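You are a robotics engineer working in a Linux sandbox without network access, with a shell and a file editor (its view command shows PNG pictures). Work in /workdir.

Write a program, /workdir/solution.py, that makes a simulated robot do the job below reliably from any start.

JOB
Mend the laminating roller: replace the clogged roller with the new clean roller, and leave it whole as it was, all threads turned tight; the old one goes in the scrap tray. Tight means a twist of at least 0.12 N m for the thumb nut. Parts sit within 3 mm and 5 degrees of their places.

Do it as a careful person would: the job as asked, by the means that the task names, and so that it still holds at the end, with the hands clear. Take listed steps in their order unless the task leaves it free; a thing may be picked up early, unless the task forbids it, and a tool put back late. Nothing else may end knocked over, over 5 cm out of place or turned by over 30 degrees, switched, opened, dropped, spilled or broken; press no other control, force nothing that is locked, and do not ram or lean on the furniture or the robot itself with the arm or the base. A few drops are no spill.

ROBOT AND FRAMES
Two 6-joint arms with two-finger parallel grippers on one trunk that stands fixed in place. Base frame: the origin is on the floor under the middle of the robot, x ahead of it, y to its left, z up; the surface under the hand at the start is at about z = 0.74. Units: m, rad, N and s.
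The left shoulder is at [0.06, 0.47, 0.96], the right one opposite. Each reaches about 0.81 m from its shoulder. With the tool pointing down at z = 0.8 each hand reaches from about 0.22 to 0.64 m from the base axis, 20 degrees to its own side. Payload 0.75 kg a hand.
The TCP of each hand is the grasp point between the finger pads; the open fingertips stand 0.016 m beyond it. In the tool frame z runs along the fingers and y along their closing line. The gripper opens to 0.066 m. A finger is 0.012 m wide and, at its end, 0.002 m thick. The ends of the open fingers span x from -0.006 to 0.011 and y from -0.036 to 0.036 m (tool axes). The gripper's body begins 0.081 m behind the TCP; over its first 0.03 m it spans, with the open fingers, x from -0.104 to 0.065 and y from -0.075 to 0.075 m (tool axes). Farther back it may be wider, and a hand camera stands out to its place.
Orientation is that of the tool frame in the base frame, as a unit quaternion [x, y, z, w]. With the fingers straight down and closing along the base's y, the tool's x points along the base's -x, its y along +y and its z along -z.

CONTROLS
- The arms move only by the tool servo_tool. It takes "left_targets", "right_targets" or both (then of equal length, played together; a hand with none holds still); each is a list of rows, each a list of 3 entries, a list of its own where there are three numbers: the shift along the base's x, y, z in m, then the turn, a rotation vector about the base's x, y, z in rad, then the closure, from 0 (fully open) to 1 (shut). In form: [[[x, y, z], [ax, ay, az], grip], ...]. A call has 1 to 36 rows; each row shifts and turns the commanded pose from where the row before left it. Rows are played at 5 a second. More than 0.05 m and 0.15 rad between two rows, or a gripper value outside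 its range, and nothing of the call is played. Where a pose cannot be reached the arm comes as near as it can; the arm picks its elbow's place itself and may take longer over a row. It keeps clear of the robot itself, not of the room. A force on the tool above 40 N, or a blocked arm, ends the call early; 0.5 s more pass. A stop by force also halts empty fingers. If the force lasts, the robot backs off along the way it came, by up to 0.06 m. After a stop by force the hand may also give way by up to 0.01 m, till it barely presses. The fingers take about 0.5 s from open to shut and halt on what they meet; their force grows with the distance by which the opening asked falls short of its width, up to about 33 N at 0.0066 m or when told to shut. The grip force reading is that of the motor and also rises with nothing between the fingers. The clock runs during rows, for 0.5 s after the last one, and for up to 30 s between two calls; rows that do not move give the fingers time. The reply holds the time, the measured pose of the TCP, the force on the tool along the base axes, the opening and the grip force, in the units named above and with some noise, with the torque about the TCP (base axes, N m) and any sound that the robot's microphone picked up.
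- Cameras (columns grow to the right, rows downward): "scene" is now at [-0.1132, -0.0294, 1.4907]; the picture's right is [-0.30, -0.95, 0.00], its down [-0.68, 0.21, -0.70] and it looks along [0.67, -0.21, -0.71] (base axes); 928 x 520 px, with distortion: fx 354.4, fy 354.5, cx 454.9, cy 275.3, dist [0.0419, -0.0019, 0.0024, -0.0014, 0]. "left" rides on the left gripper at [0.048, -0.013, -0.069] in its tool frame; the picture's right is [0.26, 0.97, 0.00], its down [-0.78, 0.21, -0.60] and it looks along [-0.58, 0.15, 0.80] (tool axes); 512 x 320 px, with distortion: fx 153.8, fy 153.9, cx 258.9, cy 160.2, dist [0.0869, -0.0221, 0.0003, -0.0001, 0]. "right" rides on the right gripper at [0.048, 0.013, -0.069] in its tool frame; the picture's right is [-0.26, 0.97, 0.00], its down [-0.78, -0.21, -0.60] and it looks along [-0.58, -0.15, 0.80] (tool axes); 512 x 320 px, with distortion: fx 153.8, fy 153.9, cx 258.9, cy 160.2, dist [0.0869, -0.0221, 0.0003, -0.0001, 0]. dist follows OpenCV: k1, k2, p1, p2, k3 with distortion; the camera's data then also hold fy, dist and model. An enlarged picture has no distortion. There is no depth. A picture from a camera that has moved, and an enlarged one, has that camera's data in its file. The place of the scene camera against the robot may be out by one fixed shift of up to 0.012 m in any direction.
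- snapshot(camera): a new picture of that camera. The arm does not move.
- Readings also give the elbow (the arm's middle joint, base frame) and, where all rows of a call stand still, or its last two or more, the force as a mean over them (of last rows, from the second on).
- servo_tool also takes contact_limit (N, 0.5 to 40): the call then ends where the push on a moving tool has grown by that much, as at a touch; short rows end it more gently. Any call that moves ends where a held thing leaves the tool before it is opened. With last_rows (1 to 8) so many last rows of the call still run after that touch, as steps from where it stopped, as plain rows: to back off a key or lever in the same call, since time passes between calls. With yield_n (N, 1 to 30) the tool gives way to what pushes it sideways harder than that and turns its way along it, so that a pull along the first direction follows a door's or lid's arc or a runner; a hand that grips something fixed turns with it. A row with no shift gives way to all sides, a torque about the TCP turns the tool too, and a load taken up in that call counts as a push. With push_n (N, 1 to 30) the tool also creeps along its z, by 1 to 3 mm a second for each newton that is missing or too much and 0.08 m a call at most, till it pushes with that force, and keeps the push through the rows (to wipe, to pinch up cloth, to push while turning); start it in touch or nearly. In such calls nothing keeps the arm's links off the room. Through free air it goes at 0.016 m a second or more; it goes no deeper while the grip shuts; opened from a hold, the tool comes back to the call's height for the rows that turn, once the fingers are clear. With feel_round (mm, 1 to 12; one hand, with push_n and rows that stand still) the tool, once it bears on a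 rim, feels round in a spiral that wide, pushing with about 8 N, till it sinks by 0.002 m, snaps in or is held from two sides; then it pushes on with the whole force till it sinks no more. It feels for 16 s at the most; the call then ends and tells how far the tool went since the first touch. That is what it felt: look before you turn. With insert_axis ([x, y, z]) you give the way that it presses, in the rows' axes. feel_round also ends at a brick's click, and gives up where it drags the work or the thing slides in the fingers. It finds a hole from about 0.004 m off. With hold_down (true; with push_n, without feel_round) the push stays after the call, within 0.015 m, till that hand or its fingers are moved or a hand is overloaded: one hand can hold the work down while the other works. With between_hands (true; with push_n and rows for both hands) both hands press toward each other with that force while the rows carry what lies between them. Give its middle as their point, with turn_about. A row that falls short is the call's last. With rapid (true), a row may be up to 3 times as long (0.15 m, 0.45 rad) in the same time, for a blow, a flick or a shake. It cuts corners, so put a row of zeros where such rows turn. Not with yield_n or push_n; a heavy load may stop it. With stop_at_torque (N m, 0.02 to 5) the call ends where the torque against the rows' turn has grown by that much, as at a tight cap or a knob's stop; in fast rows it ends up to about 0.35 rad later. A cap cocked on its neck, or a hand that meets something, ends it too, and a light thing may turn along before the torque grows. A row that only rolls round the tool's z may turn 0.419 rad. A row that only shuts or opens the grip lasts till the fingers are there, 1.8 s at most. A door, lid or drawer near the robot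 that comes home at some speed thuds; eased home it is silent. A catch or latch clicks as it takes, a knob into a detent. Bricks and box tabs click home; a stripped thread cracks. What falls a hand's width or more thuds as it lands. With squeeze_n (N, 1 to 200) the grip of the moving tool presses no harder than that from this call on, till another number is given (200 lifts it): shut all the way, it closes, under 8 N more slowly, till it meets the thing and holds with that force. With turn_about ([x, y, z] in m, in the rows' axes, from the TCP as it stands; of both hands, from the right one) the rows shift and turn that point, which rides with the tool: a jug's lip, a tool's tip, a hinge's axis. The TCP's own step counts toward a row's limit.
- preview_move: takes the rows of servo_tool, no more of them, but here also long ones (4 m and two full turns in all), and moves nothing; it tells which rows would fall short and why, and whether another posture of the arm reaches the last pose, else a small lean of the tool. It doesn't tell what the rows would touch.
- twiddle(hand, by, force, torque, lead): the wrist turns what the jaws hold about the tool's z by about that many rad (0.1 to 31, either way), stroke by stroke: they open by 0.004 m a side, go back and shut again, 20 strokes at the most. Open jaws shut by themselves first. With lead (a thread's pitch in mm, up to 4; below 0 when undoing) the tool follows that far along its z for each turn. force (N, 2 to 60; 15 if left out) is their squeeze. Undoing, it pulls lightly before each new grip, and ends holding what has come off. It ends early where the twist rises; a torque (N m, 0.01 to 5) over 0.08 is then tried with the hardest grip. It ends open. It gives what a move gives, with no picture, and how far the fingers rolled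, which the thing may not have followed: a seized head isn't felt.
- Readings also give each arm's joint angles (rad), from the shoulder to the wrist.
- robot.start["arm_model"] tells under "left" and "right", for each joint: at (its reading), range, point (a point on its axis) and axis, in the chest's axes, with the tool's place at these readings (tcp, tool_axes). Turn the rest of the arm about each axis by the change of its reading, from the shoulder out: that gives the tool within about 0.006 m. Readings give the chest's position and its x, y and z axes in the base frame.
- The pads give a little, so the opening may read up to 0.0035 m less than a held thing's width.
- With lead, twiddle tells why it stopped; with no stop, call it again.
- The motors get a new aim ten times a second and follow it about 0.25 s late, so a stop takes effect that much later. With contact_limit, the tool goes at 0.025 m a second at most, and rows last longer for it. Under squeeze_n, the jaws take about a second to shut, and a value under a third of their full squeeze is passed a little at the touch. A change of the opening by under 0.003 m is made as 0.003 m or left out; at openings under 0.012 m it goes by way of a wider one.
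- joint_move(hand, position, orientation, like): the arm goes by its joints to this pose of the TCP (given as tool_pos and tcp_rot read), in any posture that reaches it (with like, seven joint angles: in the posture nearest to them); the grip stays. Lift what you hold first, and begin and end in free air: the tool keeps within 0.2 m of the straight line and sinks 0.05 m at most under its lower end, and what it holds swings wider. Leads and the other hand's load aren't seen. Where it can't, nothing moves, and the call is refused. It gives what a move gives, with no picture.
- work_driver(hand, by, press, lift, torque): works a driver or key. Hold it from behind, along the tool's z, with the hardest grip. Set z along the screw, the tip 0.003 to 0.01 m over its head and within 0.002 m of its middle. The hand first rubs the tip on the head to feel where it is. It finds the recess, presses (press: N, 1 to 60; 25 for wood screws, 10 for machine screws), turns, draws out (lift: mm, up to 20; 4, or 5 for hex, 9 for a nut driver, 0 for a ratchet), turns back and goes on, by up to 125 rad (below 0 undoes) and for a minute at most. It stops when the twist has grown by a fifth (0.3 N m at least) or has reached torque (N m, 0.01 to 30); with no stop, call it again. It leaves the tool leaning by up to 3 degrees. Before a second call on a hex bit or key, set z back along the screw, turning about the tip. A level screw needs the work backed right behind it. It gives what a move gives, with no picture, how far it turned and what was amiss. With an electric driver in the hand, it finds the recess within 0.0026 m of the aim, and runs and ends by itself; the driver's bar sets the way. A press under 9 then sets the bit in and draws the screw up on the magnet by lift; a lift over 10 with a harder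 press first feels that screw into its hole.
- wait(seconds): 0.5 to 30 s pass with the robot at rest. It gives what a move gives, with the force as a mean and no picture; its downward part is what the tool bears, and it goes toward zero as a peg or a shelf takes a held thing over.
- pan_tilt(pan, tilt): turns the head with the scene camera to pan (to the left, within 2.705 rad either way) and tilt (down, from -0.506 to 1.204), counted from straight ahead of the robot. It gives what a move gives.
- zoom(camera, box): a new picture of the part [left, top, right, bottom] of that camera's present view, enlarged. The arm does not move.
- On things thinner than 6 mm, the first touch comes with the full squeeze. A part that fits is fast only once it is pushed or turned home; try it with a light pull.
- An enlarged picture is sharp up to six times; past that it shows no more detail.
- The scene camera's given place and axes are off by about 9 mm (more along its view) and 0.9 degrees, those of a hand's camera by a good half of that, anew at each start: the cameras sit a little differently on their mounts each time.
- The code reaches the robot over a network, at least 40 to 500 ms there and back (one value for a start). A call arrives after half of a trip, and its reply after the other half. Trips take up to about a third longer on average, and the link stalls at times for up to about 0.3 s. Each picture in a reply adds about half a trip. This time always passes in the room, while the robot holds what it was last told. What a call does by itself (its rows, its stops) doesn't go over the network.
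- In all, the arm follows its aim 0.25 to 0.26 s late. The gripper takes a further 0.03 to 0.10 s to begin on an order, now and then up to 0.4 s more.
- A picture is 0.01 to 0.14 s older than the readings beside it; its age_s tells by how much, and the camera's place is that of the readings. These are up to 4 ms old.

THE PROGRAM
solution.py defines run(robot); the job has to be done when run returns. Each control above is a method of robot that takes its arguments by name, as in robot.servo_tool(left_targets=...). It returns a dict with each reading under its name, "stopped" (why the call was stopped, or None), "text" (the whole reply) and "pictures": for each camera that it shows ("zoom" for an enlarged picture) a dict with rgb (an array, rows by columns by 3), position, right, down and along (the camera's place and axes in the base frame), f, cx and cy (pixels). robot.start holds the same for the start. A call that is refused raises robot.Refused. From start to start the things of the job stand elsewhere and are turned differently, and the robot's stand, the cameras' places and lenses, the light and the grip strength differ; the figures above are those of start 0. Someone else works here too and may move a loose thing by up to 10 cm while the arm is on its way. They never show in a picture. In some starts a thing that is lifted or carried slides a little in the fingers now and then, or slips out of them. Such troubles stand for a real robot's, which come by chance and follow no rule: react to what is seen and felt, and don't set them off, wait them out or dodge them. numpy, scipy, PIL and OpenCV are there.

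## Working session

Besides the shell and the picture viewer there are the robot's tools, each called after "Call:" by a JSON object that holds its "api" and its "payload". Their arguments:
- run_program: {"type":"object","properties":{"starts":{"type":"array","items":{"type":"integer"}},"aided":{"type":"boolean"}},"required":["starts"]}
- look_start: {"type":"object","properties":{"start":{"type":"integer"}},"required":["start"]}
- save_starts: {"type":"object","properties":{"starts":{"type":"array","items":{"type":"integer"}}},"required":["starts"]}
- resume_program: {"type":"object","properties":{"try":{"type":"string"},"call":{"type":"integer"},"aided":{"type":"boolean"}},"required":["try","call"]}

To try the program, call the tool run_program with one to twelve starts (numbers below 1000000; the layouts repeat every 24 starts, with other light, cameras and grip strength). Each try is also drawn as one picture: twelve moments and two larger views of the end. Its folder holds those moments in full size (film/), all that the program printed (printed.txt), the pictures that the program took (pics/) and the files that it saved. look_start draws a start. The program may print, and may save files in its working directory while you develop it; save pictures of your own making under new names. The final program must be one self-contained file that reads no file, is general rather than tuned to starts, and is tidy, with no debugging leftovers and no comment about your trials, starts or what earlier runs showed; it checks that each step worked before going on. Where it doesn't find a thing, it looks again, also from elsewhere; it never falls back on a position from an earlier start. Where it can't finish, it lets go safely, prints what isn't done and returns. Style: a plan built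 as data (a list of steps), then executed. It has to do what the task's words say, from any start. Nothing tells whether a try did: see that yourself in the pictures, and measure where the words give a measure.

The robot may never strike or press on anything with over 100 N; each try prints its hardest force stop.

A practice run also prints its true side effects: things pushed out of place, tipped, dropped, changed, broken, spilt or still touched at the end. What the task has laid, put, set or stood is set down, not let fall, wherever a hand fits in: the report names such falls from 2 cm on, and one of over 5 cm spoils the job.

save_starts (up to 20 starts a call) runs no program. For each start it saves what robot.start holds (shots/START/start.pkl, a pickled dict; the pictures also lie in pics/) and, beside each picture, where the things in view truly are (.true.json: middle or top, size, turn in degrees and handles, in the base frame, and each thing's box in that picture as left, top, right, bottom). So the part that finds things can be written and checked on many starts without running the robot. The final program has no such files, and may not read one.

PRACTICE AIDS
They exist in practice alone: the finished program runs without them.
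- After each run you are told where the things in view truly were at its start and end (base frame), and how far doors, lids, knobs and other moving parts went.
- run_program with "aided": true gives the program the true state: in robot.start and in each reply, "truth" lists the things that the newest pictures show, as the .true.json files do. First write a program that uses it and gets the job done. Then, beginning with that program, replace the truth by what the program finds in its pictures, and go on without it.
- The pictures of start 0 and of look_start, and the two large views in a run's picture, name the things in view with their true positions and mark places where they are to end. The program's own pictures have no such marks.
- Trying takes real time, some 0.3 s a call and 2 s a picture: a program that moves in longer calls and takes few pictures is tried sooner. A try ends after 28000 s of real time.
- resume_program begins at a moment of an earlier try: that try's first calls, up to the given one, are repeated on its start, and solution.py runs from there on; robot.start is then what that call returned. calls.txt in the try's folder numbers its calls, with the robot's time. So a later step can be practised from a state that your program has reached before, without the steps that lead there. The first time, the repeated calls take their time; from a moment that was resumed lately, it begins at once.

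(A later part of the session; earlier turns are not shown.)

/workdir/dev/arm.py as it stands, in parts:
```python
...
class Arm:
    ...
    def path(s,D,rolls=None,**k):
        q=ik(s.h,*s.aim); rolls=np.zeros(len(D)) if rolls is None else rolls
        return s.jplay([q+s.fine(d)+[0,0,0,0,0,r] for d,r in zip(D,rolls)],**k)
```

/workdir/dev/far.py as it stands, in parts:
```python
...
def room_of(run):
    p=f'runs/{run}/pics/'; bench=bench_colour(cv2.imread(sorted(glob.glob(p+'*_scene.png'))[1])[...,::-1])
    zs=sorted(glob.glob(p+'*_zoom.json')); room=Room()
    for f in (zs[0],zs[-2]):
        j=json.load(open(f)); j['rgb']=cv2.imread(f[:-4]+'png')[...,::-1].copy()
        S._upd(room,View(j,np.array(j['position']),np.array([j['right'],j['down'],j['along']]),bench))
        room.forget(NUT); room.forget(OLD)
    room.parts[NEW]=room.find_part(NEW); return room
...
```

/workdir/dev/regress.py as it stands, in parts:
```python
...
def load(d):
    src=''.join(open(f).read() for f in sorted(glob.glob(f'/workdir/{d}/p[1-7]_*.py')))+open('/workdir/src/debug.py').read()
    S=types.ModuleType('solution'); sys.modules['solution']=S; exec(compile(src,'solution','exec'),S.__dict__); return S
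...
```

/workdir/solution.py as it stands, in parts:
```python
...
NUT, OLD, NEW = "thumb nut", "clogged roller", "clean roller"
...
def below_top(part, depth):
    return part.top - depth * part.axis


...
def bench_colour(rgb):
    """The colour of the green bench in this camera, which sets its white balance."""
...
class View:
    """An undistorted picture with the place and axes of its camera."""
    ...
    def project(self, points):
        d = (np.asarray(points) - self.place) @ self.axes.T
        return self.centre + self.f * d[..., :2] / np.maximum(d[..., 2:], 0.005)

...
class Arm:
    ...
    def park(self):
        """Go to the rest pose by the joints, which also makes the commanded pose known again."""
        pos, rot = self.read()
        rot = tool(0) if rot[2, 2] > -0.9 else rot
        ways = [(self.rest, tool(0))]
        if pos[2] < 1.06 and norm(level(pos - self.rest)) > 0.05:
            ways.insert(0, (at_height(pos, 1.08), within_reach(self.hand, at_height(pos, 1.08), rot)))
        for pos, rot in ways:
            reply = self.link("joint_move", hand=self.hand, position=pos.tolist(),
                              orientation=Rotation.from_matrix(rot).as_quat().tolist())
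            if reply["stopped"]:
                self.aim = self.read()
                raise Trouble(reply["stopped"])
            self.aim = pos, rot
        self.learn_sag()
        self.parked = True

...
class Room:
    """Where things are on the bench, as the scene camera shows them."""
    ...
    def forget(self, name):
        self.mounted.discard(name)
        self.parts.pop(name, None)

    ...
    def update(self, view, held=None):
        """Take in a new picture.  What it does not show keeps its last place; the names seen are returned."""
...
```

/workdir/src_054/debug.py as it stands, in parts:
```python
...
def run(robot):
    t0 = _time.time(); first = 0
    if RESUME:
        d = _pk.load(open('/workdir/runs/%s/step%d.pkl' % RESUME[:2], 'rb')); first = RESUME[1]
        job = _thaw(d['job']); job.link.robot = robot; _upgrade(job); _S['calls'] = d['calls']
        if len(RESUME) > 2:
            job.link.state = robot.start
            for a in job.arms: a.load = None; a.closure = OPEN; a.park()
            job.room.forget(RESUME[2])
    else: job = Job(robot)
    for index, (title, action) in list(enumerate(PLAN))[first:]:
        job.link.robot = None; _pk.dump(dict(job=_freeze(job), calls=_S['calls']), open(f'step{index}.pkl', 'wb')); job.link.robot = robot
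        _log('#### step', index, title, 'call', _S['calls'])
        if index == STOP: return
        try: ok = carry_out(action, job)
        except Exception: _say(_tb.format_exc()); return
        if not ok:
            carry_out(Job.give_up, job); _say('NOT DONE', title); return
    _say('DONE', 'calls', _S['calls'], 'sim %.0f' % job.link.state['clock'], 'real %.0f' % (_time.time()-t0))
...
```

Call:
{"api": "run_program", "payload": {"starts": [204,205,206,207,208,209,210,211,212,213,214,215]}}

```text
start 204: the program ran to its end; ended at 633 s after 394 calls; force stops 0; side effects: none; picture: runs/054_start204/film.png
truly, at the start (base frame, m): clean roller middle [0.506, 0.054, 0.777], turned 70.0 degrees; thumb nut middle [0.425, 0.07, 0.853], turned -90.0 degrees; clogged roller middle [0.425, 0.07, 0.807], turned -90.0 degrees; scrap top [0.35, 0.19, 0.744], turned -90.0 degrees; scrap tray middle [0.35, 0.19, 0.756], turned -90.0 degrees; roller stand middle [0.515, 0.19, 0.755], turned -90.0 degrees; silicone cup middle [0.305, -0.39, 0.77], turned -90.0 degrees; roller leaflet middle [0.671, -0.003, 0.873], turned -90.0 degrees
truly, at the end (base frame, m): clean roller middle [0.425, 0.07, 0.807], turned 101.0 degrees; thumb nut middle [0.425, 0.07, 0.853], turned -132.0 degrees; clogged roller middle [0.366, 0.192, 0.781], turned 3.0 degrees; scrap top [0.35, 0.19, 0.744], turned -90.0 degrees; vacuum gauge middle [0.303, -0.535, 0.776], turned -90.0 degrees; silicone cup middle [0.305, -0.39, 0.77], turned -90.0 degrees; rag middle [0.569, 0.699, 0.963], its own corners [[0.404, 0.868, 0.964], [0.401, 0.545, 0.963], [0.724, 0.536, 0.964], [0.727, 0.86, 0.963]], 100% lying open; vacuum pot middle [0.46, -0.56, 0.782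], turned -90.0 degrees; top tool chest drawer middle [0.469, 0.75, 0.872], slid to 0.0 (shut 0.0, open 0.375); fittings board middle [0.303, -0.62, 0.749], turned -90.0 degrees; gasket middle [0.465, -0.355, 0.749], turned -90.0 degrees
truly, parts that move: top tool chest drawer slides from 0 (shut) to 375 (open) mm: 0 at the start, 0 to 0 on the way, 0 at the end
Done: the clean roller is on, its nut tightened with 0.27 N m; the old one is in the tray.

start 205: the program ran to its end; ended at 793 s after 462 calls; force stops 0; side effects: none; picture: runs/054_start205/film.png
truly, at the start (base frame, m): clean roller middle [0.541, 0.012, 0.777], turned 169.0 degrees; thumb nut middle [0.425, -0.03, 0.853], turned -90.0 degrees; clogged roller middle [0.425, -0.03, 0.807], turned -90.0 degrees; scrap top [0.35, 0.09, 0.744], turned -90.0 degrees; scrap tray middle [0.35, 0.09, 0.756], turned -90.0 degrees; roller stand middle [0.515, 0.09, 0.755], turned -90.0 degrees; gasket middle [0.465, -0.455, 0.749], turned -90.0 degrees; roller leaflet middle [0.714, -0.068, 0.873], turned -92.0 degrees; silicone cup middle [0.305, -0.49, 0.77], turned -90.0 degrees
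truly, at the end (base frame, m): clean roller middle [0.425, -0.03, 0.807], turned 162.0 degrees; thumb nut middle [0.425, -0.03, 0.853], turned 152.0 degrees; clogged roller middle [0.352, 0.084, 0.781], turned -47.0 degrees; scrap top [0.35, 0.089, 0.744], turned -90.0 degrees; rag middle [0.569, 0.599, 0.963], its own corners [[0.404, 0.768, 0.964], [0.401, 0.445, 0.963], [0.724, 0.436, 0.964], [0.727, 0.76, 0.963]], 100% lying open; top tool chest drawer middle [0.469, 0.65, 0.872], slid to 0.0 (shut 0.0, open 0.375); silicone cup middle [0.305, -0.49, 0.77], turned -90.0 degrees; vacuum gauge middle [0.303, -0.635, 0.776], turned -90.0 degrees; gasket middle [0.465, -0.455, 0.749], turned -90.0 degrees; second tool chest drawer middle [0.469, 0.65, 0.779], slid to 0.0 (shut 0.0, open 0.375); vacuum pot middle [0.46, -0.66, 0.782], turned -90.0 degrees; fittings board middle [0.303, -0.72, 0.749], turned -90.0 degrees
truly, parts that move: top tool chest drawer slides from 0 (shut) to 375 (open) mm: 0 at the start, 0 to 0 on the way, 0 at the end; second tool chest drawer slides from 0 (shut) to 375 (open) mm: 0 at the start, 0 to 0 on the way, 0 at the end
Done: the clean roller is on, its nut tightened with 0.22 N m; the old one is in the tray.

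start 206: the program ran to its end; ended at 721 s after 416 calls; force stops 0; side effects: none; picture: runs/054_start206/film.png
truly, at the start (base frame, m): clean roller middle [0.516, 0.091, 0.777], turned 88.0 degrees; thumb nut middle [0.425, 0.07, 0.853], turned -90.0 degrees; clogged roller middle [0.425, 0.07, 0.807], turned -90.0 degrees; scrap top [0.35, 0.19, 0.744], turned -90.0 degrees; scrap tray middle [0.35, 0.19, 0.756], turned -90.0 degrees; roller stand middle [0.515, 0.19, 0.755], turned -90.0 degrees
truly, at the end (base frame, m): clean roller middle [0.425, 0.07, 0.807], turned 120.0 degrees; thumb nut middle [0.425, 0.07, 0.853], turned 139.0 degrees; clogged roller middle [0.341, 0.193, 0.781], turned 11.0 degrees; scrap top [0.351, 0.19, 0.744], turned -90.0 degrees; vacuum gauge middle [0.303, -0.535, 0.776], turned -90.0 degrees; silicone cup middle [0.305, -0.39, 0.77], turned -90.0 degrees; rag middle [0.569, 0.699, 0.963], its own corners [[0.404, 0.868, 0.964], [0.401, 0.545, 0.963], [0.724, 0.536, 0.964], [0.727, 0.86, 0.963]], 100% lying open; vacuum pot middle [0.46, -0.56, 0.782], turned -90.0 degrees; top tool chest drawer middle [0.469, 0.75, 0.872], slid to 0.0 (shut 0.0, open 0.375); fittings board middle [0.303, -0.62, 0.749], turned -90.0 degrees; gasket middle [0.465, -0.355, 0.749], turned -90.0 degrees
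truly, parts that move: top tool chest drawer slides from 0 (shut) to 375 (open) mm: 0 at the start, 0 to 0 on the way, 0 at the end
Done: the clean roller is on, its nut tightened with 0.23 N m; the old one is in the tray.

start 207: the program ran to its end; ended at 744 s after 430 calls; force stops 0; side effects: none; picture: runs/054_start207/film.png
truly, at the start (base frame, m): clean roller middle [0.309, -0.167, 0.777], turned 165.0 degrees; thumb nut middle [0.475, -0.08, 0.853], turned -90.0 degrees; clogged roller middle [0.475, -0.08, 0.807], turned -90.0 degrees; scrap top [0.443, 0.044, 0.744], turned -95.0 degrees; silicone cup middle [0.355, -0.54, 0.77], turned -90.0 degrees; gasket middle [0.515, -0.505, 0.749], turned -90.0 degrees; scrap tray middle [0.443, 0.044, 0.756], turned -95.0 degrees; vacuum gauge middle [0.353, -0.685, 0.776], turned -90.0 degrees; roller stand middle [0.565, 0.04, 0.755], turned -90.0 degrees; roller leaflet middle [0.724, -0.118, 0.873], turned -87.0 degrees
truly, at the end (base frame, m): clean roller middle [0.475, -0.08, 0.807], turned -71.0 degrees; thumb nut middle [0.475, -0.08, 0.853], turned 143.0 degrees; clogged roller middle [0.443, 0.044, 0.781], turned -134.0 degrees; scrap top [0.443, 0.044, 0.744], turned -95.0 degrees; top tool chest drawer middle [0.519, 0.6, 0.872], slid to 0.0 (shut 0.0, open 0.375); rag middle [0.619, 0.549, 0.963], its own corners [[0.454, 0.718, 0.964], [0.451, 0.395, 0.963], [0.774, 0.386, 0.964], [0.777, 0.71, 0.963]], 100% lying open; silicone cup middle [0.355, -0.54, 0.77], turned -90.0 degrees; vacuum gauge middle [0.353, -0.685, 0.776], turned -90.0 degrees; second tool chest drawer middle [0.519, 0.6, 0.779], slid to 0.0 (shut 0.0, open 0.375); gasket middle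 [0.515, -0.505, 0.749], turned -90.0 degrees
truly, parts that move: top tool chest drawer slides from 0 (shut) to 375 (open) mm: 0 at the start, 0 to 0 on the way, 0 at the end; second tool chest drawer slides from 0 (shut) to 375 (open) mm: 0 at the start, 0 to 0 on the way, 0 at the end
Trouble: the thumb nut slipped out of the fingers.
Done: the clean roller is on, its nut tightened with 0.21 N m; the old one is in the tray.

start 208: the program ran to its end; ended at 859 s after 570 calls; force stops 0; side effects: none; picture: runs/054_start208/film.png
truly, at the start (base frame, m): clean roller middle [0.297, -0.064, 0.777], turned -69.0 degrees; thumb nut middle [0.425, -0.08, 0.853], turned -90.0 degrees; clogged roller middle [0.425, -0.08, 0.807], turned -90.0 degrees; scrap top [0.35, 0.04, 0.744], turned -90.0 degrees; scrap tray middle [0.35, 0.04, 0.756], turned -90.0 degrees; roller stand middle [0.515, 0.04, 0.755], turned -90.0 degrees
truly, at the end (base frame, m): clean roller middle [0.425, -0.08, 0.807], turned -37.0 degrees; thumb nut middle [0.425, -0.08, 0.853], turned -155.0 degrees; clogged roller middle [0.359, 0.039, 0.781], turned -40.0 degrees; scrap top [0.351, 0.042, 0.744], turned -90.0 degrees; rag middle [0.569, 0.549, 0.963], its own corners [[0.403, 0.718, 0.964], [0.401, 0.395, 0.963], [0.724, 0.386, 0.964], [0.726, 0.71, 0.963]], 100% lying open; top tool chest drawer middle [0.469, 0.6, 0.872], slid to 0.0 (shut 0.0, open 0.375); silicone cup middle [0.305, -0.54, 0.77], turned -90.0 degrees; second tool chest drawer middle [0.469, 0.6, 0.779], slid to 0.0 (shut 0.0, open 0.375); gasket middle [0.465, -0.505, 0.749], turned -90.0 degrees; vacuum gauge middle [0.303, -0.685, 0.776], turned -90.0 degrees; vacuum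 pot middle [0.46, -0.71, 0.782], turned -90.0 degrees
truly, parts that move: top tool chest drawer slides from 0 (shut) to 375 (open) mm: 0 at the start, 0 to 0 on the way, 0 at the end; second tool chest drawer slides from 0 (shut) to 375 (open) mm: 0 at the start, 0 to 0 on the way, 0 at the end
Trouble: the thumb nut slipped out of the fingers.
Trouble: the thumb nut met something on its way down.
Done: the clean roller is on, its nut tightened with 0.21 N m; the old one is in the tray.

start 209: the program ran to its end; ended at 690 s after 428 calls; force stops 0; side effects: none; picture: runs/054_start209/film.png
truly, at the start (base frame, m): clean roller middle [0.305, -0.056, 0.777], turned -62.0 degrees; thumb nut middle [0.425, 0.02, 0.853], turned -90.0 degrees; clogged roller middle [0.425, 0.02, 0.807], turned -90.0 degrees; scrap top [0.35, 0.14, 0.744], turned -90.0 degrees; scrap tray middle [0.35, 0.14, 0.756], turned -90.0 degrees; roller stand middle [0.515, 0.14, 0.755], turned -90.0 degrees; silicone cup middle [0.305, -0.44, 0.77], turned -90.0 degrees; gasket middle [0.465, -0.405, 0.749], turned -90.0 degrees; roller leaflet middle [0.701, 0.025, 0.873], turned -92.0 degrees
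truly, at the end (base frame, m): clean roller middle [0.425, 0.02, 0.807], turned -72.0 degrees; thumb nut middle [0.425, 0.02, 0.853], turned -59.0 degrees; clogged roller middle [0.367, 0.142, 0.781], turned -34.0 degrees; scrap top [0.35, 0.14, 0.744], turned -90.0 degrees; rag middle [0.569, 0.649, 0.963], its own corners [[0.404, 0.818, 0.964], [0.401, 0.495, 0.963], [0.724, 0.486, 0.964], [0.727, 0.81, 0.963]], 100% lying open; vacuum gauge middle [0.303, -0.585, 0.776], turned -90.0 degrees; silicone cup middle [0.305, -0.44, 0.77], turned -90.0 degrees; top tool chest drawer middle [0.469, 0.7, 0.872], slid to 0.0 (shut 0.0, open 0.375); gasket middle [0.465, -0.405, 0.749], turned -90.0 degrees; vacuum pot middle [0.46, -0.61, 0.782], turned -90.0 degrees; fittings board middle [0.303, -0.67, 0.749], turned -90.0 degrees; second tool chest drawer middle [0.469, 0.7, 0.779], slid to 0.0 (shut 0.0, open 0.375)
truly, parts that move: top tool chest drawer slides from 0 (shut) to 375 (open) mm: 0 at the start, 0 to 0 on the way, 0 at the end; second tool chest drawer slides from 0 (shut) to 375 (open) mm: 0 at the start, 0 to 0 on the way, 0 at the end
Done: the clean roller is on, its nut tightened with 0.23 N m; the old one is in the tray.

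start 210: the program ran to its end; ended at 657 s after 472 calls; force stops 0; side effects: none; picture: runs/054_start210/film.png
truly, at the start (base frame, m): clean roller middle [0.629, 0.111, 0.777], turned 140.0 degrees; thumb nut middle [0.475, -0.08, 0.853], turned -90.0 degrees; clogged roller middle [0.475, -0.08, 0.807], turned -90.0 degrees; scrap top [0.4, 0.04, 0.744], turned -90.0 degrees; scrap tray middle [0.4, 0.04, 0.756], turned -90.0 degrees; roller stand middle [0.565, 0.04, 0.755], turned -90.0 degrees
truly, at the end (base frame, m): clean roller middle [0.475, -0.08, 0.807], turned 45.0 degrees; thumb nut middle [0.475, -0.08, 0.853], turned 132.0 degrees; clogged roller middle [0.407, 0.048, 0.781], turned -10.0 degrees; scrap top [0.4, 0.04, 0.744], turned -90.0 degrees; top tool chest drawer middle [0.519, 0.6, 0.872], slid to 0.0 (shut 0.0, open 0.375); rag middle [0.619, 0.549, 0.963], its own corners [[0.453, 0.718, 0.964], [0.451, 0.395, 0.963], [0.774, 0.386, 0.964], [0.776, 0.71, 0.963]], 100% lying open; silicone cup middle [0.355, -0.54, 0.77], turned -90.0 degrees; vacuum gauge middle [0.353, -0.685, 0.776], turned -90.0 degrees; second tool chest drawer middle [0.519, 0.6, 0.779], slid to 0.0 (shut 0.0, open 0.375); gasket middle [0.515, -0.505, 0.749], turned -90.0 degrees
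truly, parts that move: top tool chest drawer slides from 0 (shut) to 375 (open) mm: 0 at the start, 0 to 0 on the way, 0 at the end; second tool chest drawer slides from 0 (shut) to 375 (open) mm: 0 at the start, 0 to 0 on the way, 0 at the end
Trouble: the clogged roller is not in the tray.
Done: the clean roller is on, its nut tightened with 0.21 N m; the old one is in the tray.

start 211: the program ran to its end; ended at 722 s after 448 calls; force stops 0; side effects: none; picture: runs/054_start211/film.png
truly, at the start (base frame, m): clean roller middle [0.495, -0.071, 0.777], turned -8.0 degrees; thumb nut middle [0.475, -0.13, 0.853], turned -90.0 degrees; clogged roller middle [0.475, -0.13, 0.807], turned -90.0 degrees; scrap top [0.4, -0.01, 0.744], turned -90.0 degrees; scrap tray middle [0.4, -0.01, 0.756], turned -90.0 degrees; silicone cup middle [0.355, -0.59, 0.77], turned -90.0 degrees; roller stand middle [0.565, -0.01, 0.755], turned -90.0 degrees
truly, at the end (base frame, m): clean roller middle [0.475, -0.13, 0.807], turned 109.0 degrees; thumb nut middle [0.475, -0.13, 0.853], turned 128.0 degrees; clogged roller middle [0.407, -0.005, 0.781], turned -138.0 degrees; scrap top [0.4, -0.01, 0.744], turned -90.0 degrees; top tool chest drawer middle [0.519, 0.55, 0.872], slid to 0.0 (shut 0.0, open 0.375); rag middle [0.619, 0.499, 0.963], its own corners [[0.454, 0.668, 0.964], [0.451, 0.345, 0.963], [0.774, 0.336, 0.964], [0.777, 0.66, 0.963]], 100% lying open; silicone cup middle [0.355, -0.59, 0.77], turned -90.0 degrees; second tool chest drawer middle [0.519, 0.55, 0.779], slid to 0.0 (shut 0.0, open 0.375); gasket middle [0.515, -0.555, 0.749], turned -90.0 degrees; vacuum gauge middle [0.353, -0.735, 0.776], turned -90.0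 degrees
truly, parts that move: top tool chest drawer slides from 0 (shut) to 375 (open) mm: 0 at the start, 0 to 0 on the way, 0 at the end; second tool chest drawer slides from 0 (shut) to 375 (open) mm: 0 at the start, 0 to 0 on the way, 0 at the end
Trouble: the clogged roller is not in the tray.
Done: the clean roller is on, its nut tightened with 0.22 N m; the old one is in the tray.

start 212: the program ran to its end; ended at 724 s after 469 calls; force stops 0; side effects: none; picture: runs/054_start212/film.png
truly, at the start (base frame, m): clean roller middle [0.563, 0.256, 0.777], turned -131.0 degrees; thumb nut middle [0.425, 0.07, 0.853], turned -90.0 degrees; clogged roller middle [0.425, 0.07, 0.807], turned -90.0 degrees; scrap top [0.543, 0.054, 0.744], turned -167.0 degrees; scrap tray middle [0.543, 0.054, 0.756], turned -167.0 degrees; silicone cup middle [0.305, -0.39, 0.77], turned -90.0 degrees; roller stand middle [0.515, 0.19, 0.755], turned -90.0 degrees; gasket middle [0.465, -0.355, 0.749], turned -90.0 degrees; roller leaflet middle [0.729, 0.04, 0.873], turned -90.0 degrees
truly, at the end (base frame, m): clean roller middle [0.425, 0.07, 0.807], turned 126.0 degrees; thumb nut middle [0.425, 0.07, 0.853], turned 50.0 degrees; clogged roller middle [0.548, 0.056, 0.781], turned -101.0 degrees; scrap top [0.543, 0.054, 0.744], turned -167.0 degrees; vacuum gauge middle [0.303, -0.535, 0.776], turned -90.0 degrees; silicone cup middle [0.305, -0.39, 0.77], turned -90.0 degrees; rag middle [0.569, 0.699, 0.963], its own corners [[0.404, 0.868, 0.964], [0.401, 0.545, 0.963], [0.724, 0.536, 0.964], [0.727, 0.86, 0.963]], 100% lying open; vacuum pot middle [0.46, -0.56, 0.782], turned -90.0 degrees; top tool chest drawer middle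 [0.469, 0.75, 0.872], slid to 0.0 (shut 0.0, open 0.375); fittings board middle [0.303, -0.62, 0.749], turned -90.0 degrees; gasket middle [0.465, -0.355, 0.749], turned -90.0 degrees
truly, parts that move: top tool chest drawer slides from 0 (shut) to 375 (open) mm: 0 at the start, 0 to 0 on the way, 0 at the end
Trouble: the thumb nut is not where it was.
Done: the clean roller is on, its nut tightened with 0.32 N m; the old one is in the tray.

start 213: the program ran to its end; ended at 714 s after 421 calls; force stops 0; side effects: none; picture: runs/054_start213/film.png
truly, at the start (base frame, m): clean roller middle [0.516, 0.1, 0.777], turned 91.0 degrees; thumb nut middle [0.425, 0.07, 0.853], turned -90.0 degrees; clogged roller middle [0.425, 0.07, 0.807], turned -90.0 degrees; scrap top [0.35, 0.19, 0.744], turned -90.0 degrees; scrap tray middle [0.35, 0.19, 0.756], turned -90.0 degrees; roller stand middle [0.515, 0.19, 0.755], turned -90.0 degrees; silicone cup middle [0.305, -0.39, 0.77], turned -90.0 degrees
truly, at the end (base frame, m): clean roller middle [0.425, 0.07, 0.807], turned 110.0 degrees; thumb nut middle [0.425, 0.07, 0.853], turned 152.0 degrees; clogged roller middle [0.352, 0.181, 0.781], turned 6.0 degrees; scrap top [0.35, 0.19, 0.744], turned -90.0 degrees; vacuum gauge middle [0.303, -0.535, 0.776], turned -90.0 degrees; silicone cup middle [0.305, -0.39, 0.77], turned -90.0 degrees; rag middle [0.569, 0.699, 0.963], its own corners [[0.404, 0.868, 0.964], [0.401, 0.545, 0.963], [0.724, 0.536, 0.964], [0.727, 0.86, 0.963]], 100% lying open; vacuum pot middle [0.46, -0.56, 0.782], turned -90.0 degrees; top tool chest drawer middle [0.469, 0.75, 0.872], slid to 0.0 (shut 0.0, open 0.375); fittings board middle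 [0.303, -0.62, 0.749], turned -90.0 degrees; gasket middle [0.465, -0.355, 0.749], turned -90.0 degrees
truly, parts that move: top tool chest drawer slides from 0 (shut) to 375 (open) mm: 0 at the start, 0 to 0 on the way, 0 at the end
Done: the clean roller is on, its nut tightened with 0.25 N m; the old one is in the tray.

start 214: the program ran to its end; ended at 699 s after 410 calls; force stops 0; side effects: none; picture: runs/054_start214/film.png
truly, at the start (base frame, m): clean roller middle [0.56, 0.055, 0.777], turned -114.0 degrees; thumb nut middle [0.525, -0.13, 0.853], turned -90.0 degrees; clogged roller middle [0.525, -0.13, 0.807], turned -90.0 degrees; scrap top [0.45, -0.01, 0.744], turned -90.0 degrees; scrap tray middle [0.45, -0.01, 0.756], turned -90.0 degrees; roller stand middle [0.615, -0.01, 0.755], turned -90.0 degrees; roller leaflet middle [0.772, -0.238, 0.873], turned -92.0 degrees
truly, at the end (base frame, m): clean roller middle [0.525, -0.13, 0.807], turned 143.0 degrees; thumb nut middle [0.525, -0.13, 0.853], turned 143.0 degrees; clogged roller middle [0.452, -0.007, 0.781], turned -56.0 degrees; scrap top [0.45, -0.01, 0.744], turned -90.0 degrees; top tool chest drawer middle [0.569, 0.55, 0.872], slid to 0.0 (shut 0.0, open 0.375); silicone cup middle [0.405, -0.59, 0.77], turned -90.0 degrees; rag middle [0.669, 0.499, 0.963], its own corners [[0.504, 0.668, 0.964], [0.501, 0.345, 0.963], [0.824, 0.336, 0.964], [0.827, 0.66, 0.963]], 100% lying open; second tool chest drawer middle [0.569, 0.55, 0.779], slid to 0.0 (shut 0.0, open 0.375); vacuum gauge middle [0.403, -0.735, 0.776], turned -90.0 degrees; gasket middle [0.565, -0.555, 0.749], turned -90.0 degrees
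truly, parts that move: top tool chest drawer slides from 0 (shut) to 375 (open) mm: 0 at the start, 0 to 0 on the way, 0 at the end; second tool chest drawer slides from 0 (shut) to 375 (open) mm: 0 at the start, 0 to 0 on the way, 0 at the end
Trouble: the clogged roller is not in the tray.
Done: the clean roller is on, its nut tightened with 0.21 N m; the old one is in the tray.

start 215: the program ran to its end; ended at 685 s after 407 calls; force stops 0; side effects: none; picture: runs/054_start215/film.png
truly, at the start (base frame, m): clean roller middle [0.452, 0.106, 0.777], turned -157.0 degrees; thumb nut middle [0.425, -0.03, 0.853], turned -90.0 degrees; clogged roller middle [0.425, -0.03, 0.807], turned -90.0 degrees; scrap top [0.35, 0.09, 0.744], turned -90.0 degrees; scrap tray middle [0.35, 0.09, 0.756], turned -90.0 degrees; roller stand middle [0.515, 0.09, 0.755], turned -90.0 degrees; roller leaflet middle [0.692, -0.065, 0.873], turned -81.0 degrees
truly, at the end (base frame, m): clean roller middle [0.425, -0.03, 0.807], turned -66.0 degrees; thumb nut middle [0.425, -0.03, 0.853], turned 136.0 degrees; clogged roller middle [0.358, 0.086, 0.781], turned -47.0 degrees; scrap top [0.351, 0.089, 0.744], turned -90.0 degrees; rag middle [0.569, 0.599, 0.963], its own corners [[0.404, 0.768, 0.964], [0.401, 0.445, 0.963], [0.724, 0.436, 0.964], [0.727, 0.76, 0.963]], 100% lying open; top tool chest drawer middle [0.469, 0.65, 0.872], slid to 0.0 (shut 0.0, open 0.375); silicone cup middle [0.305, -0.49, 0.77], turned -90.0 degrees; vacuum gauge middle [0.303, -0.635, 0.776], turned -90.0 degrees; gasket middle [0.465, -0.455, 0.749], turned -90.0 degrees; second tool chest drawer middle [0.469, 0.65, 0.779], slid to 0.0 (shut 0.0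, open 0.375); vacuum pot middle [0.46, -0.66, 0.782], turned -90.0 degrees
truly, parts that move: top tool chest drawer slides from 0 (shut) to 375 (open) mm: 0 at the start, 0 to 0 on the way, 0 at the end; second tool chest drawer slides from 0 (shut) to 375 (open) mm: 0 at the start, 0 to 0 on the way, 0 at the end
Done: the clean roller is on, its nut tightened with 0.23 N m; the old one is in the tray.
```

```bash
cd /workdir; cat > dev/traycheck.py <<'EOF'
import sys,json,glob,cv2; sys.path.insert(0,'/workdir')
import numpy as np, solution as S
from solution import *
np.set_printoptions(precision=3,suppress=True)
rows=[]
for run in sys.argv[1:]:
    p=f'runs/{run}/pics/'; bench=bench_colour(cv2.imread(sorted(glob.glob(p+'*_scene.png'))[1])[...,::-1])
    zs=[f for f in sorted(glob.glob(p+'*_zoom.json')) if np.array(json.load(open(f))['position'])[2]>1.4]
    room=Room(); tiles=[]
    for k,f in enumerate(zs):
        j=json.load(open(f)); j['rgb']=cv2.imread(f[:-4]+'png')[...,::-1].copy()
        v=View(j,np.array(j['position']),np.array([j['right'],j['down'],j['along']]),bench)
        room.update(v); room.forget(NUT)
        if k==3: room.forget(OLD)
        o=room.parts.get(OLD); print(run,f.split('/')[-1],'tray',room.tray.middle[:2],'old',o and below_top(o,.0375),o and o.axis[2])
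        c=v.project(room.tray.middle).astype(int); im=cv2.copyMakeBorder(j['rgb'][...,::-1],200,200,200,200,0)
        t=im[c[1]+70:c[1]+290,c[0]+90:c[0]+310].copy(); cv2.putText(t,run[-3:]+' '+f.split('/')[-1][:3],(3,14),0,.5,(0,255,255),1); tiles.append(t)
    tiles=(tiles[4:11]+[np.zeros_like(tiles[0])]*7)[:7]; rows.append(np.hstack(tiles))
cv2.imwrite('scratch/tray.png',np.vstack(rows))
EOF
python dev/traycheck.py 054_start210 054_start211 054_start214 | cut -c1-120
```

```text
054_start210 010_zoom.json tray [ 0.382 -0.001] old [ 0.45  -0.119  0.807] 1.0
054_start210 126_zoom.json tray [ 0.382 -0.001] old [ 0.45  -0.119  0.807] 1.0
054_start210 132_zoom.json tray [ 0.382 -0.001] old [ 0.45  -0.119  0.807] 1.0
054_start210 149_zoom.json tray [ 0.382 -0.001] old None None
054_start210 188_zoom.json tray [ 0.382 -0.001] old None None
054_start210 203_zoom.json tray [ 0.382 -0.001] old None None
054_start210 211_zoom.json tray [ 0.382 -0.002] old [0.39  0.007 0.777] 1.0
054_start210 212_zoom.json tray [ 0.382 -0.002] old [0.39  0.007 0.777] 1.0
054_start210 271_zoom.json tray [ 0.383 -0.001] old [0.39  0.007 0.777] 1.0
054_start210 519_zoom.json tray [ 0.382 -0.002] old [0.39  0.007 0.777] 1.0
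054_start211 008_zoom.json tray [ 0.378 -0.014] old [ 0.451 -0.132  0.807] 1.0
054_start211 117_zoom.json tray [ 0.382 -0.014] old [ 0.451 -0.132  0.807] 1.0
054_start211 123_zoom.json tray [ 0.382 -0.014] old [ 0.451 -0.132  0.807] 1.0
054_start211 140_zoom.json tray [ 0.382 -0.014] old None None
054_start211 171_zoom.json tray [ 0.383 -0.014] old None None
054_start211 188_zoom.json tray [ 0.563 -0.307] old [ 0.387 -0.009  0.777] 1.0
054_start211 194_zoom.json tray [ 0.383 -0.014] old [ 0.388 -0.008  0.777] 1.0
054_start211 196_zoom.json tray [ 0.382 -0.014] old [ 0.388 -0.008  0.777] 1.0
054_start211 251_zoom.json tray [ 0.383 -0.014] old [ 0.388 -0.008  0.777] 1.0
054_start211 498_zoom.json tray [ 0.383 -0.014] old [ 0.388 -0.008  0.777] 1.0
054_start214 009_zoom.json tray [ 0.42  -0.007] old [ 0.487 -0.124  0.807] 1.0
054_start214 135_zoom.json tray [ 0.421 -0.007] old [ 0.487 -0.124  0.807] 1.0
054_start214 141_zoom.json tray [ 0.421 -0.007] old [ 0.487 -0.124  0.807] 1.0
054_start214 159_zoom.json tray [ 0.42  -0.007] old None None
054_start214 189_zoom.json tray [ 0.42  -0.007] old None None
054_start214 203_zoom.json tray [ 0.42  -0.007] old None None
054_start214 211_zoom.json tray [ 0.421 -0.007] old [ 0.422 -0.004  0.777] 1.0
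054_start214 212_zoom.json tray [ 0.421 -0.007] old [ 0.422 -0.004  0.777] 1.0
054_start214 267_zoom.json tray [ 0.421 -0.007] old [ 0.422 -0.004  0.777] 1.0
054_start214 458_zoom.json tray [ 0.421 -0.007] old [ 0.422 -0.004  0.777] 1.0
```

View /workdir/scratch/tray.png

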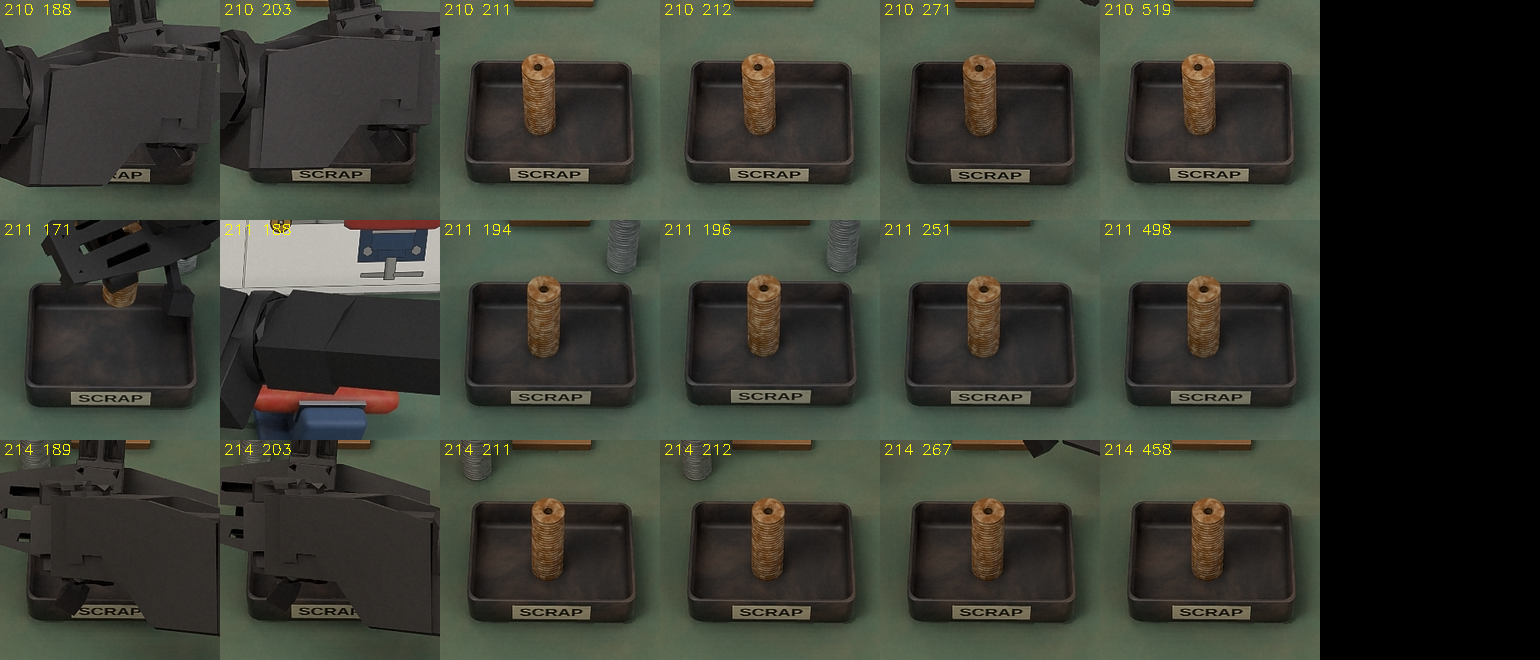

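```bash
cd /workdir && for r in 040 041 042 043 044 045 048 054; do echo -n "$r: "; grep -l "not in the tray" runs/${r}_*/printed.txt 2>/dev/null | sed 's/.*start//; s/\/.*//' | tr '\n' ' '; echo; done; python - <<'EOF'
import cv2,glob,json,numpy as np,sys
sys.path.insert(0,'/workdir')
tiles=[]
for run in sorted(glob.glob('runs/054_*')):
    f=sorted(glob.glob(run+'/pics/*_zoom.png'))[-1]; im=cv2.resize(cv2.imread(f),(464,260),interpolation=cv2.INTER_AREA)
    cv2.putText(im,run[-3:],(4,18),0,.6,(0,255,255),2); tiles.append(im)
cv2.imwrite('scratch/ends.png',np.vstack([np.hstack(tiles[i:i+3]) for i in range(0,12,3)]))
EOF
md5sum solution.py solution_054.py runs/054_start215/solution.py; grep -nE "open\(|pickle|truth|import |TODO|DEBUG|start ?[0-9]" solution.py; grep -c "print(" solution.py
```

```text
040: 
041: 
042: 
043: 
044: 
045: 
048: 
054: 210 211 214 
13fc0a218e67d7ab7079de438f08ab02  solution.py
13fc0a218e67d7ab7079de438f08ab02  solution_054.py
13fc0a218e67d7ab7079de438f08ab02  runs/054_start215/solution.py
7:from collections import namedtuple
8:from itertools import islice, product
10:import cv2
11:import numpy as np
12:from numpy.linalg import norm
13:from scipy.ndimage import map_coordinates
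14:from scipy.spatial.transform import Rotation
3
```

View /workdir/scratch/ends.png

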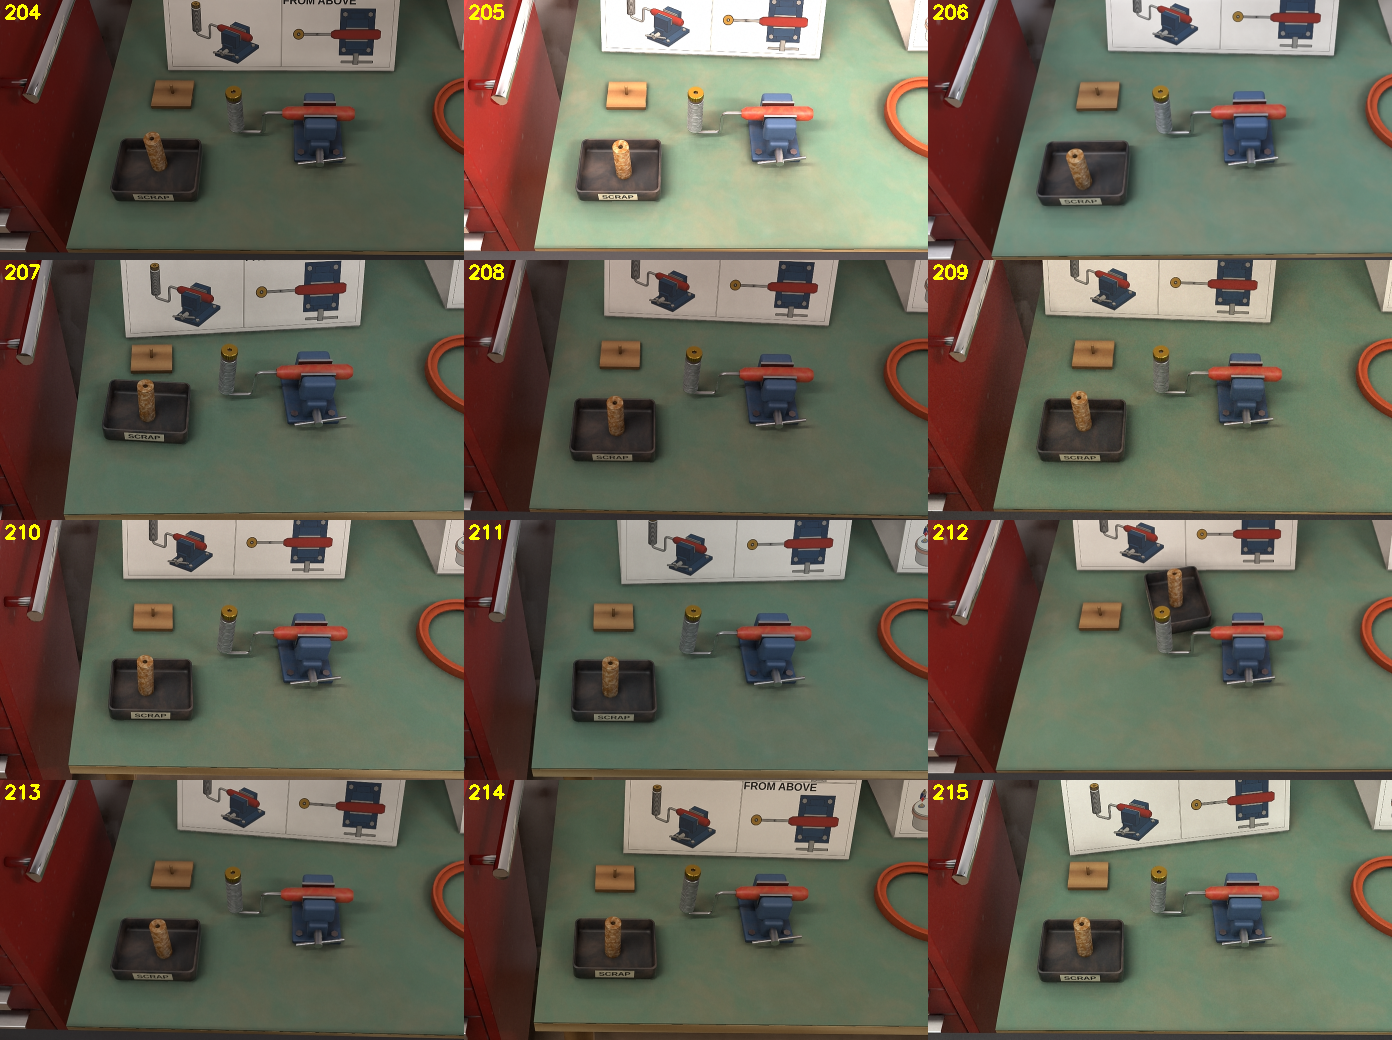

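```bash
cd /workdir; ./build.sh None 5; sed -n 1,158p src/p2_view.py | grep -n "" | sed -n '1,125p' | cut -d: -f2-
```

```text
# ------------------------------------------------------------------- pictures

# Mean and spread of log(R/G), log(G/B) and log brightness, each less the bench's.
COLOURS = {
    "bench": ((0.00, 0.00, -0.10), (0.055, 0.030, 0.25)),
    "brass": ((0.43, 0.74, -0.15), (0.090, 0.220, 0.40)),
    "resin": ((0.40, 0.20, -0.05), (0.085, 0.120, 0.33)),
    "steel": ((0.13, -0.14, 0.00), (0.045, 0.040, 0.28)),
    "paper": ((0.15, -0.15, 0.60), (0.030, 0.030, 0.10)),
    "tray": ((0.20, -0.17, -0.58), (0.045, 0.050, 0.16)),
    "red": ((0.88, 0.03, -0.10), (0.170, 0.100, 0.35)),
    "blue": ((-0.10, -0.42, -0.40), (0.070, 0.090, 0.35)),
}


def log_colour(rgb, blur):
    r, g, b = cv2.split(np.log(cv2.GaussianBlur(rgb.astype(np.float32), (0, 0), blur) + 8))
    return cv2.merge([r - g, g - b, (r + g + b) / 3])


def bench_colour(rgb):
    """The colour of the green bench in this camera, which sets its white balance."""
    pixels = log_colour(rgb, 1.5).reshape(-1, 3)
    green = pixels[pixels[:, 1] - pixels[:, 0] > 0.16]      # a warm or cool light shifts both ratios alike
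    if len(green) < 0.03 * len(pixels):
        raise Trouble("the bench is not in view")
    return np.median(green, 0)


def cylinder(part, length, radius=RADIUS):
    """Corners of a cylinder that hangs from the part's top."""
    u, v = across(part.axis)
    angles = np.linspace(0, 2 * np.pi, 20, endpoint=False)[:, None]
    ring = part.top + radius * (np.cos(angles) * u + np.sin(angles) * v)
    return np.vstack([ring, ring - length * part.axis])


def block(middle, yaw, size):
    """Corners of a box that stands on the bench."""
    corners = grid([-0.5, 0.5], [-0.5, 0.5], [0, 1]) * size
    return at_height(middle, TABLE) + corners @ turn_z(yaw).T


class View:
    """An undistorted picture with the place and axes of its camera."""

    def __init__(self, picture, place, axes, bench=None):
        self.rgb, self.f = picture["rgb"], picture["f"]
        self.centre = np.array([picture["cx"], picture["cy"]])
        self.place, self.axes, self.bench = place, axes, bench
        self.hidden = np.zeros(self.rgb.shape[:2], np.uint8)
        self.classes = None
        self.soften(1.0)

    def soften(self, blur, vivid=0):
        """Prepare the image for finding edges; vivid stresses colour over shading."""
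        image = cv2.GaussianBlur(np.sqrt(self.rgb.astype(np.float32) / 255 + 0.01), (0, 0), blur)
        self.image = (image + vivid * (image - image.mean(2, keepdims=True))) * blur

    def project(self, points):
        d = (np.asarray(points) - self.place) @ self.axes.T
        return self.centre + self.f * d[..., :2] / np.maximum(d[..., 2:], 0.005)

    def ray(self, pixel):
        return unit(np.r_[(pixel - self.centre) / self.f, 1] @ self.axes)

    def on_level(self, pixel, z):
        ray = self.ray(pixel)
        return self.place + ray * (z - self.place[2]) / ray[2]

    def scale(self, point):
        """Pixels to the metre at this point."""
        return self.f / ((point - self.place) @ self.axes[2])

    def shows(self, pixels):
        size = np.array(self.rgb.shape[1::-1])
        inside = np.all((pixels > 3) & (pixels < size - 4), -1)
        return inside & (self.sample(self.hidden, pixels) == 0)

    def hide(self, points, margin=0):
        hull = cv2.convexHull(np.clip(self.project(points), -2e4, 2e4).astype(np.int32))
        cv2.fillConvexPoly(self.hidden, hull, 1)
        cv2.polylines(self.hidden, [hull], True, 1, max(1, int(2 * margin)))

    @staticmethod
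    def sample(image, pixels):
        flat = pixels.reshape(len(pixels), -1, 2).astype(np.float32)
        values = cv2.remap(image, flat, None, cv2.INTER_LINEAR, borderMode=cv2.BORDER_REPLICATE)
        return values.reshape(pixels.shape[:-1] + image.shape[2:])

    def evidence(self, *colours, unsure=()):
        """Per pixel: 1 where it has one of these colours, -1 where another, 0 where hidden or unsure."""
        if self.classes is None:
            colour = log_colour(self.rgb, 1.5) - self.bench
            weights = {name: np.exp(-0.5 * (((colour - np.float32(mean)) / np.float32(spread)) ** 2).sum(2))
                       for name, (mean, spread) in COLOURS.items()}
            weights["other"] = np.full(self.hidden.shape, 1e-3, np.float32)
            total = sum(weights.values())
            self.classes = {name: weight / total for name, weight in weights.items()}
        share = sum(self.classes[name] for name in 2 * colours + unsure)
        return ((share - 1) * (self.hidden == 0)).astype(np.float32)

    def ribs(self, scale):
        """Per pixel: 1 where it is ribbed like a roller at this scale, -1 where smooth, 0 where hidden."""
        grey = cv2.GaussianBlur(np.sqrt(self.rgb.mean(2, dtype=np.float32) / 255 + 0.01), (0, 0), 1)
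        slope = np.hypot(*np.gradient(grey))
        least = 3.5 * np.percentile(slope, 30) + 0.001
        for operation, size in ((cv2.MORPH_CLOSE, 0.003), (cv2.MORPH_OPEN, 0.006), (cv2.MORPH_ERODE, 0.0015)):
            disc = cv2.getStructuringElement(cv2.MORPH_ELLIPSE, (int(size * scale) | 1,) * 2)
            slope = cv2.morphologyEx(slope, operation, disc)
        return (np.clip(1.5 * np.log(slope / least + 1e-3), -1, 1) * (self.hidden == 0)).astype(np.float32)

    def match(self, evidence, solid, reach, mirror=None):
        """Slide a convex solid's outline over the evidence; give its best score and shift in pixels.

        Of the solid's face that is a mirror, nothing is expected.
        """
        pixels = self.project(solid)
        rim = int(np.clip(0.005 * self.scale(solid.mean(0)), 4, 40))
        corner = np.floor(pixels.min(0)) - rim
        size = np.ceil(pixels.max(0) - corner).astype(int) + rim + 1
        if size.max() > 1500:
            return -1.0, np.zeros(2)

        def hull(points):
```

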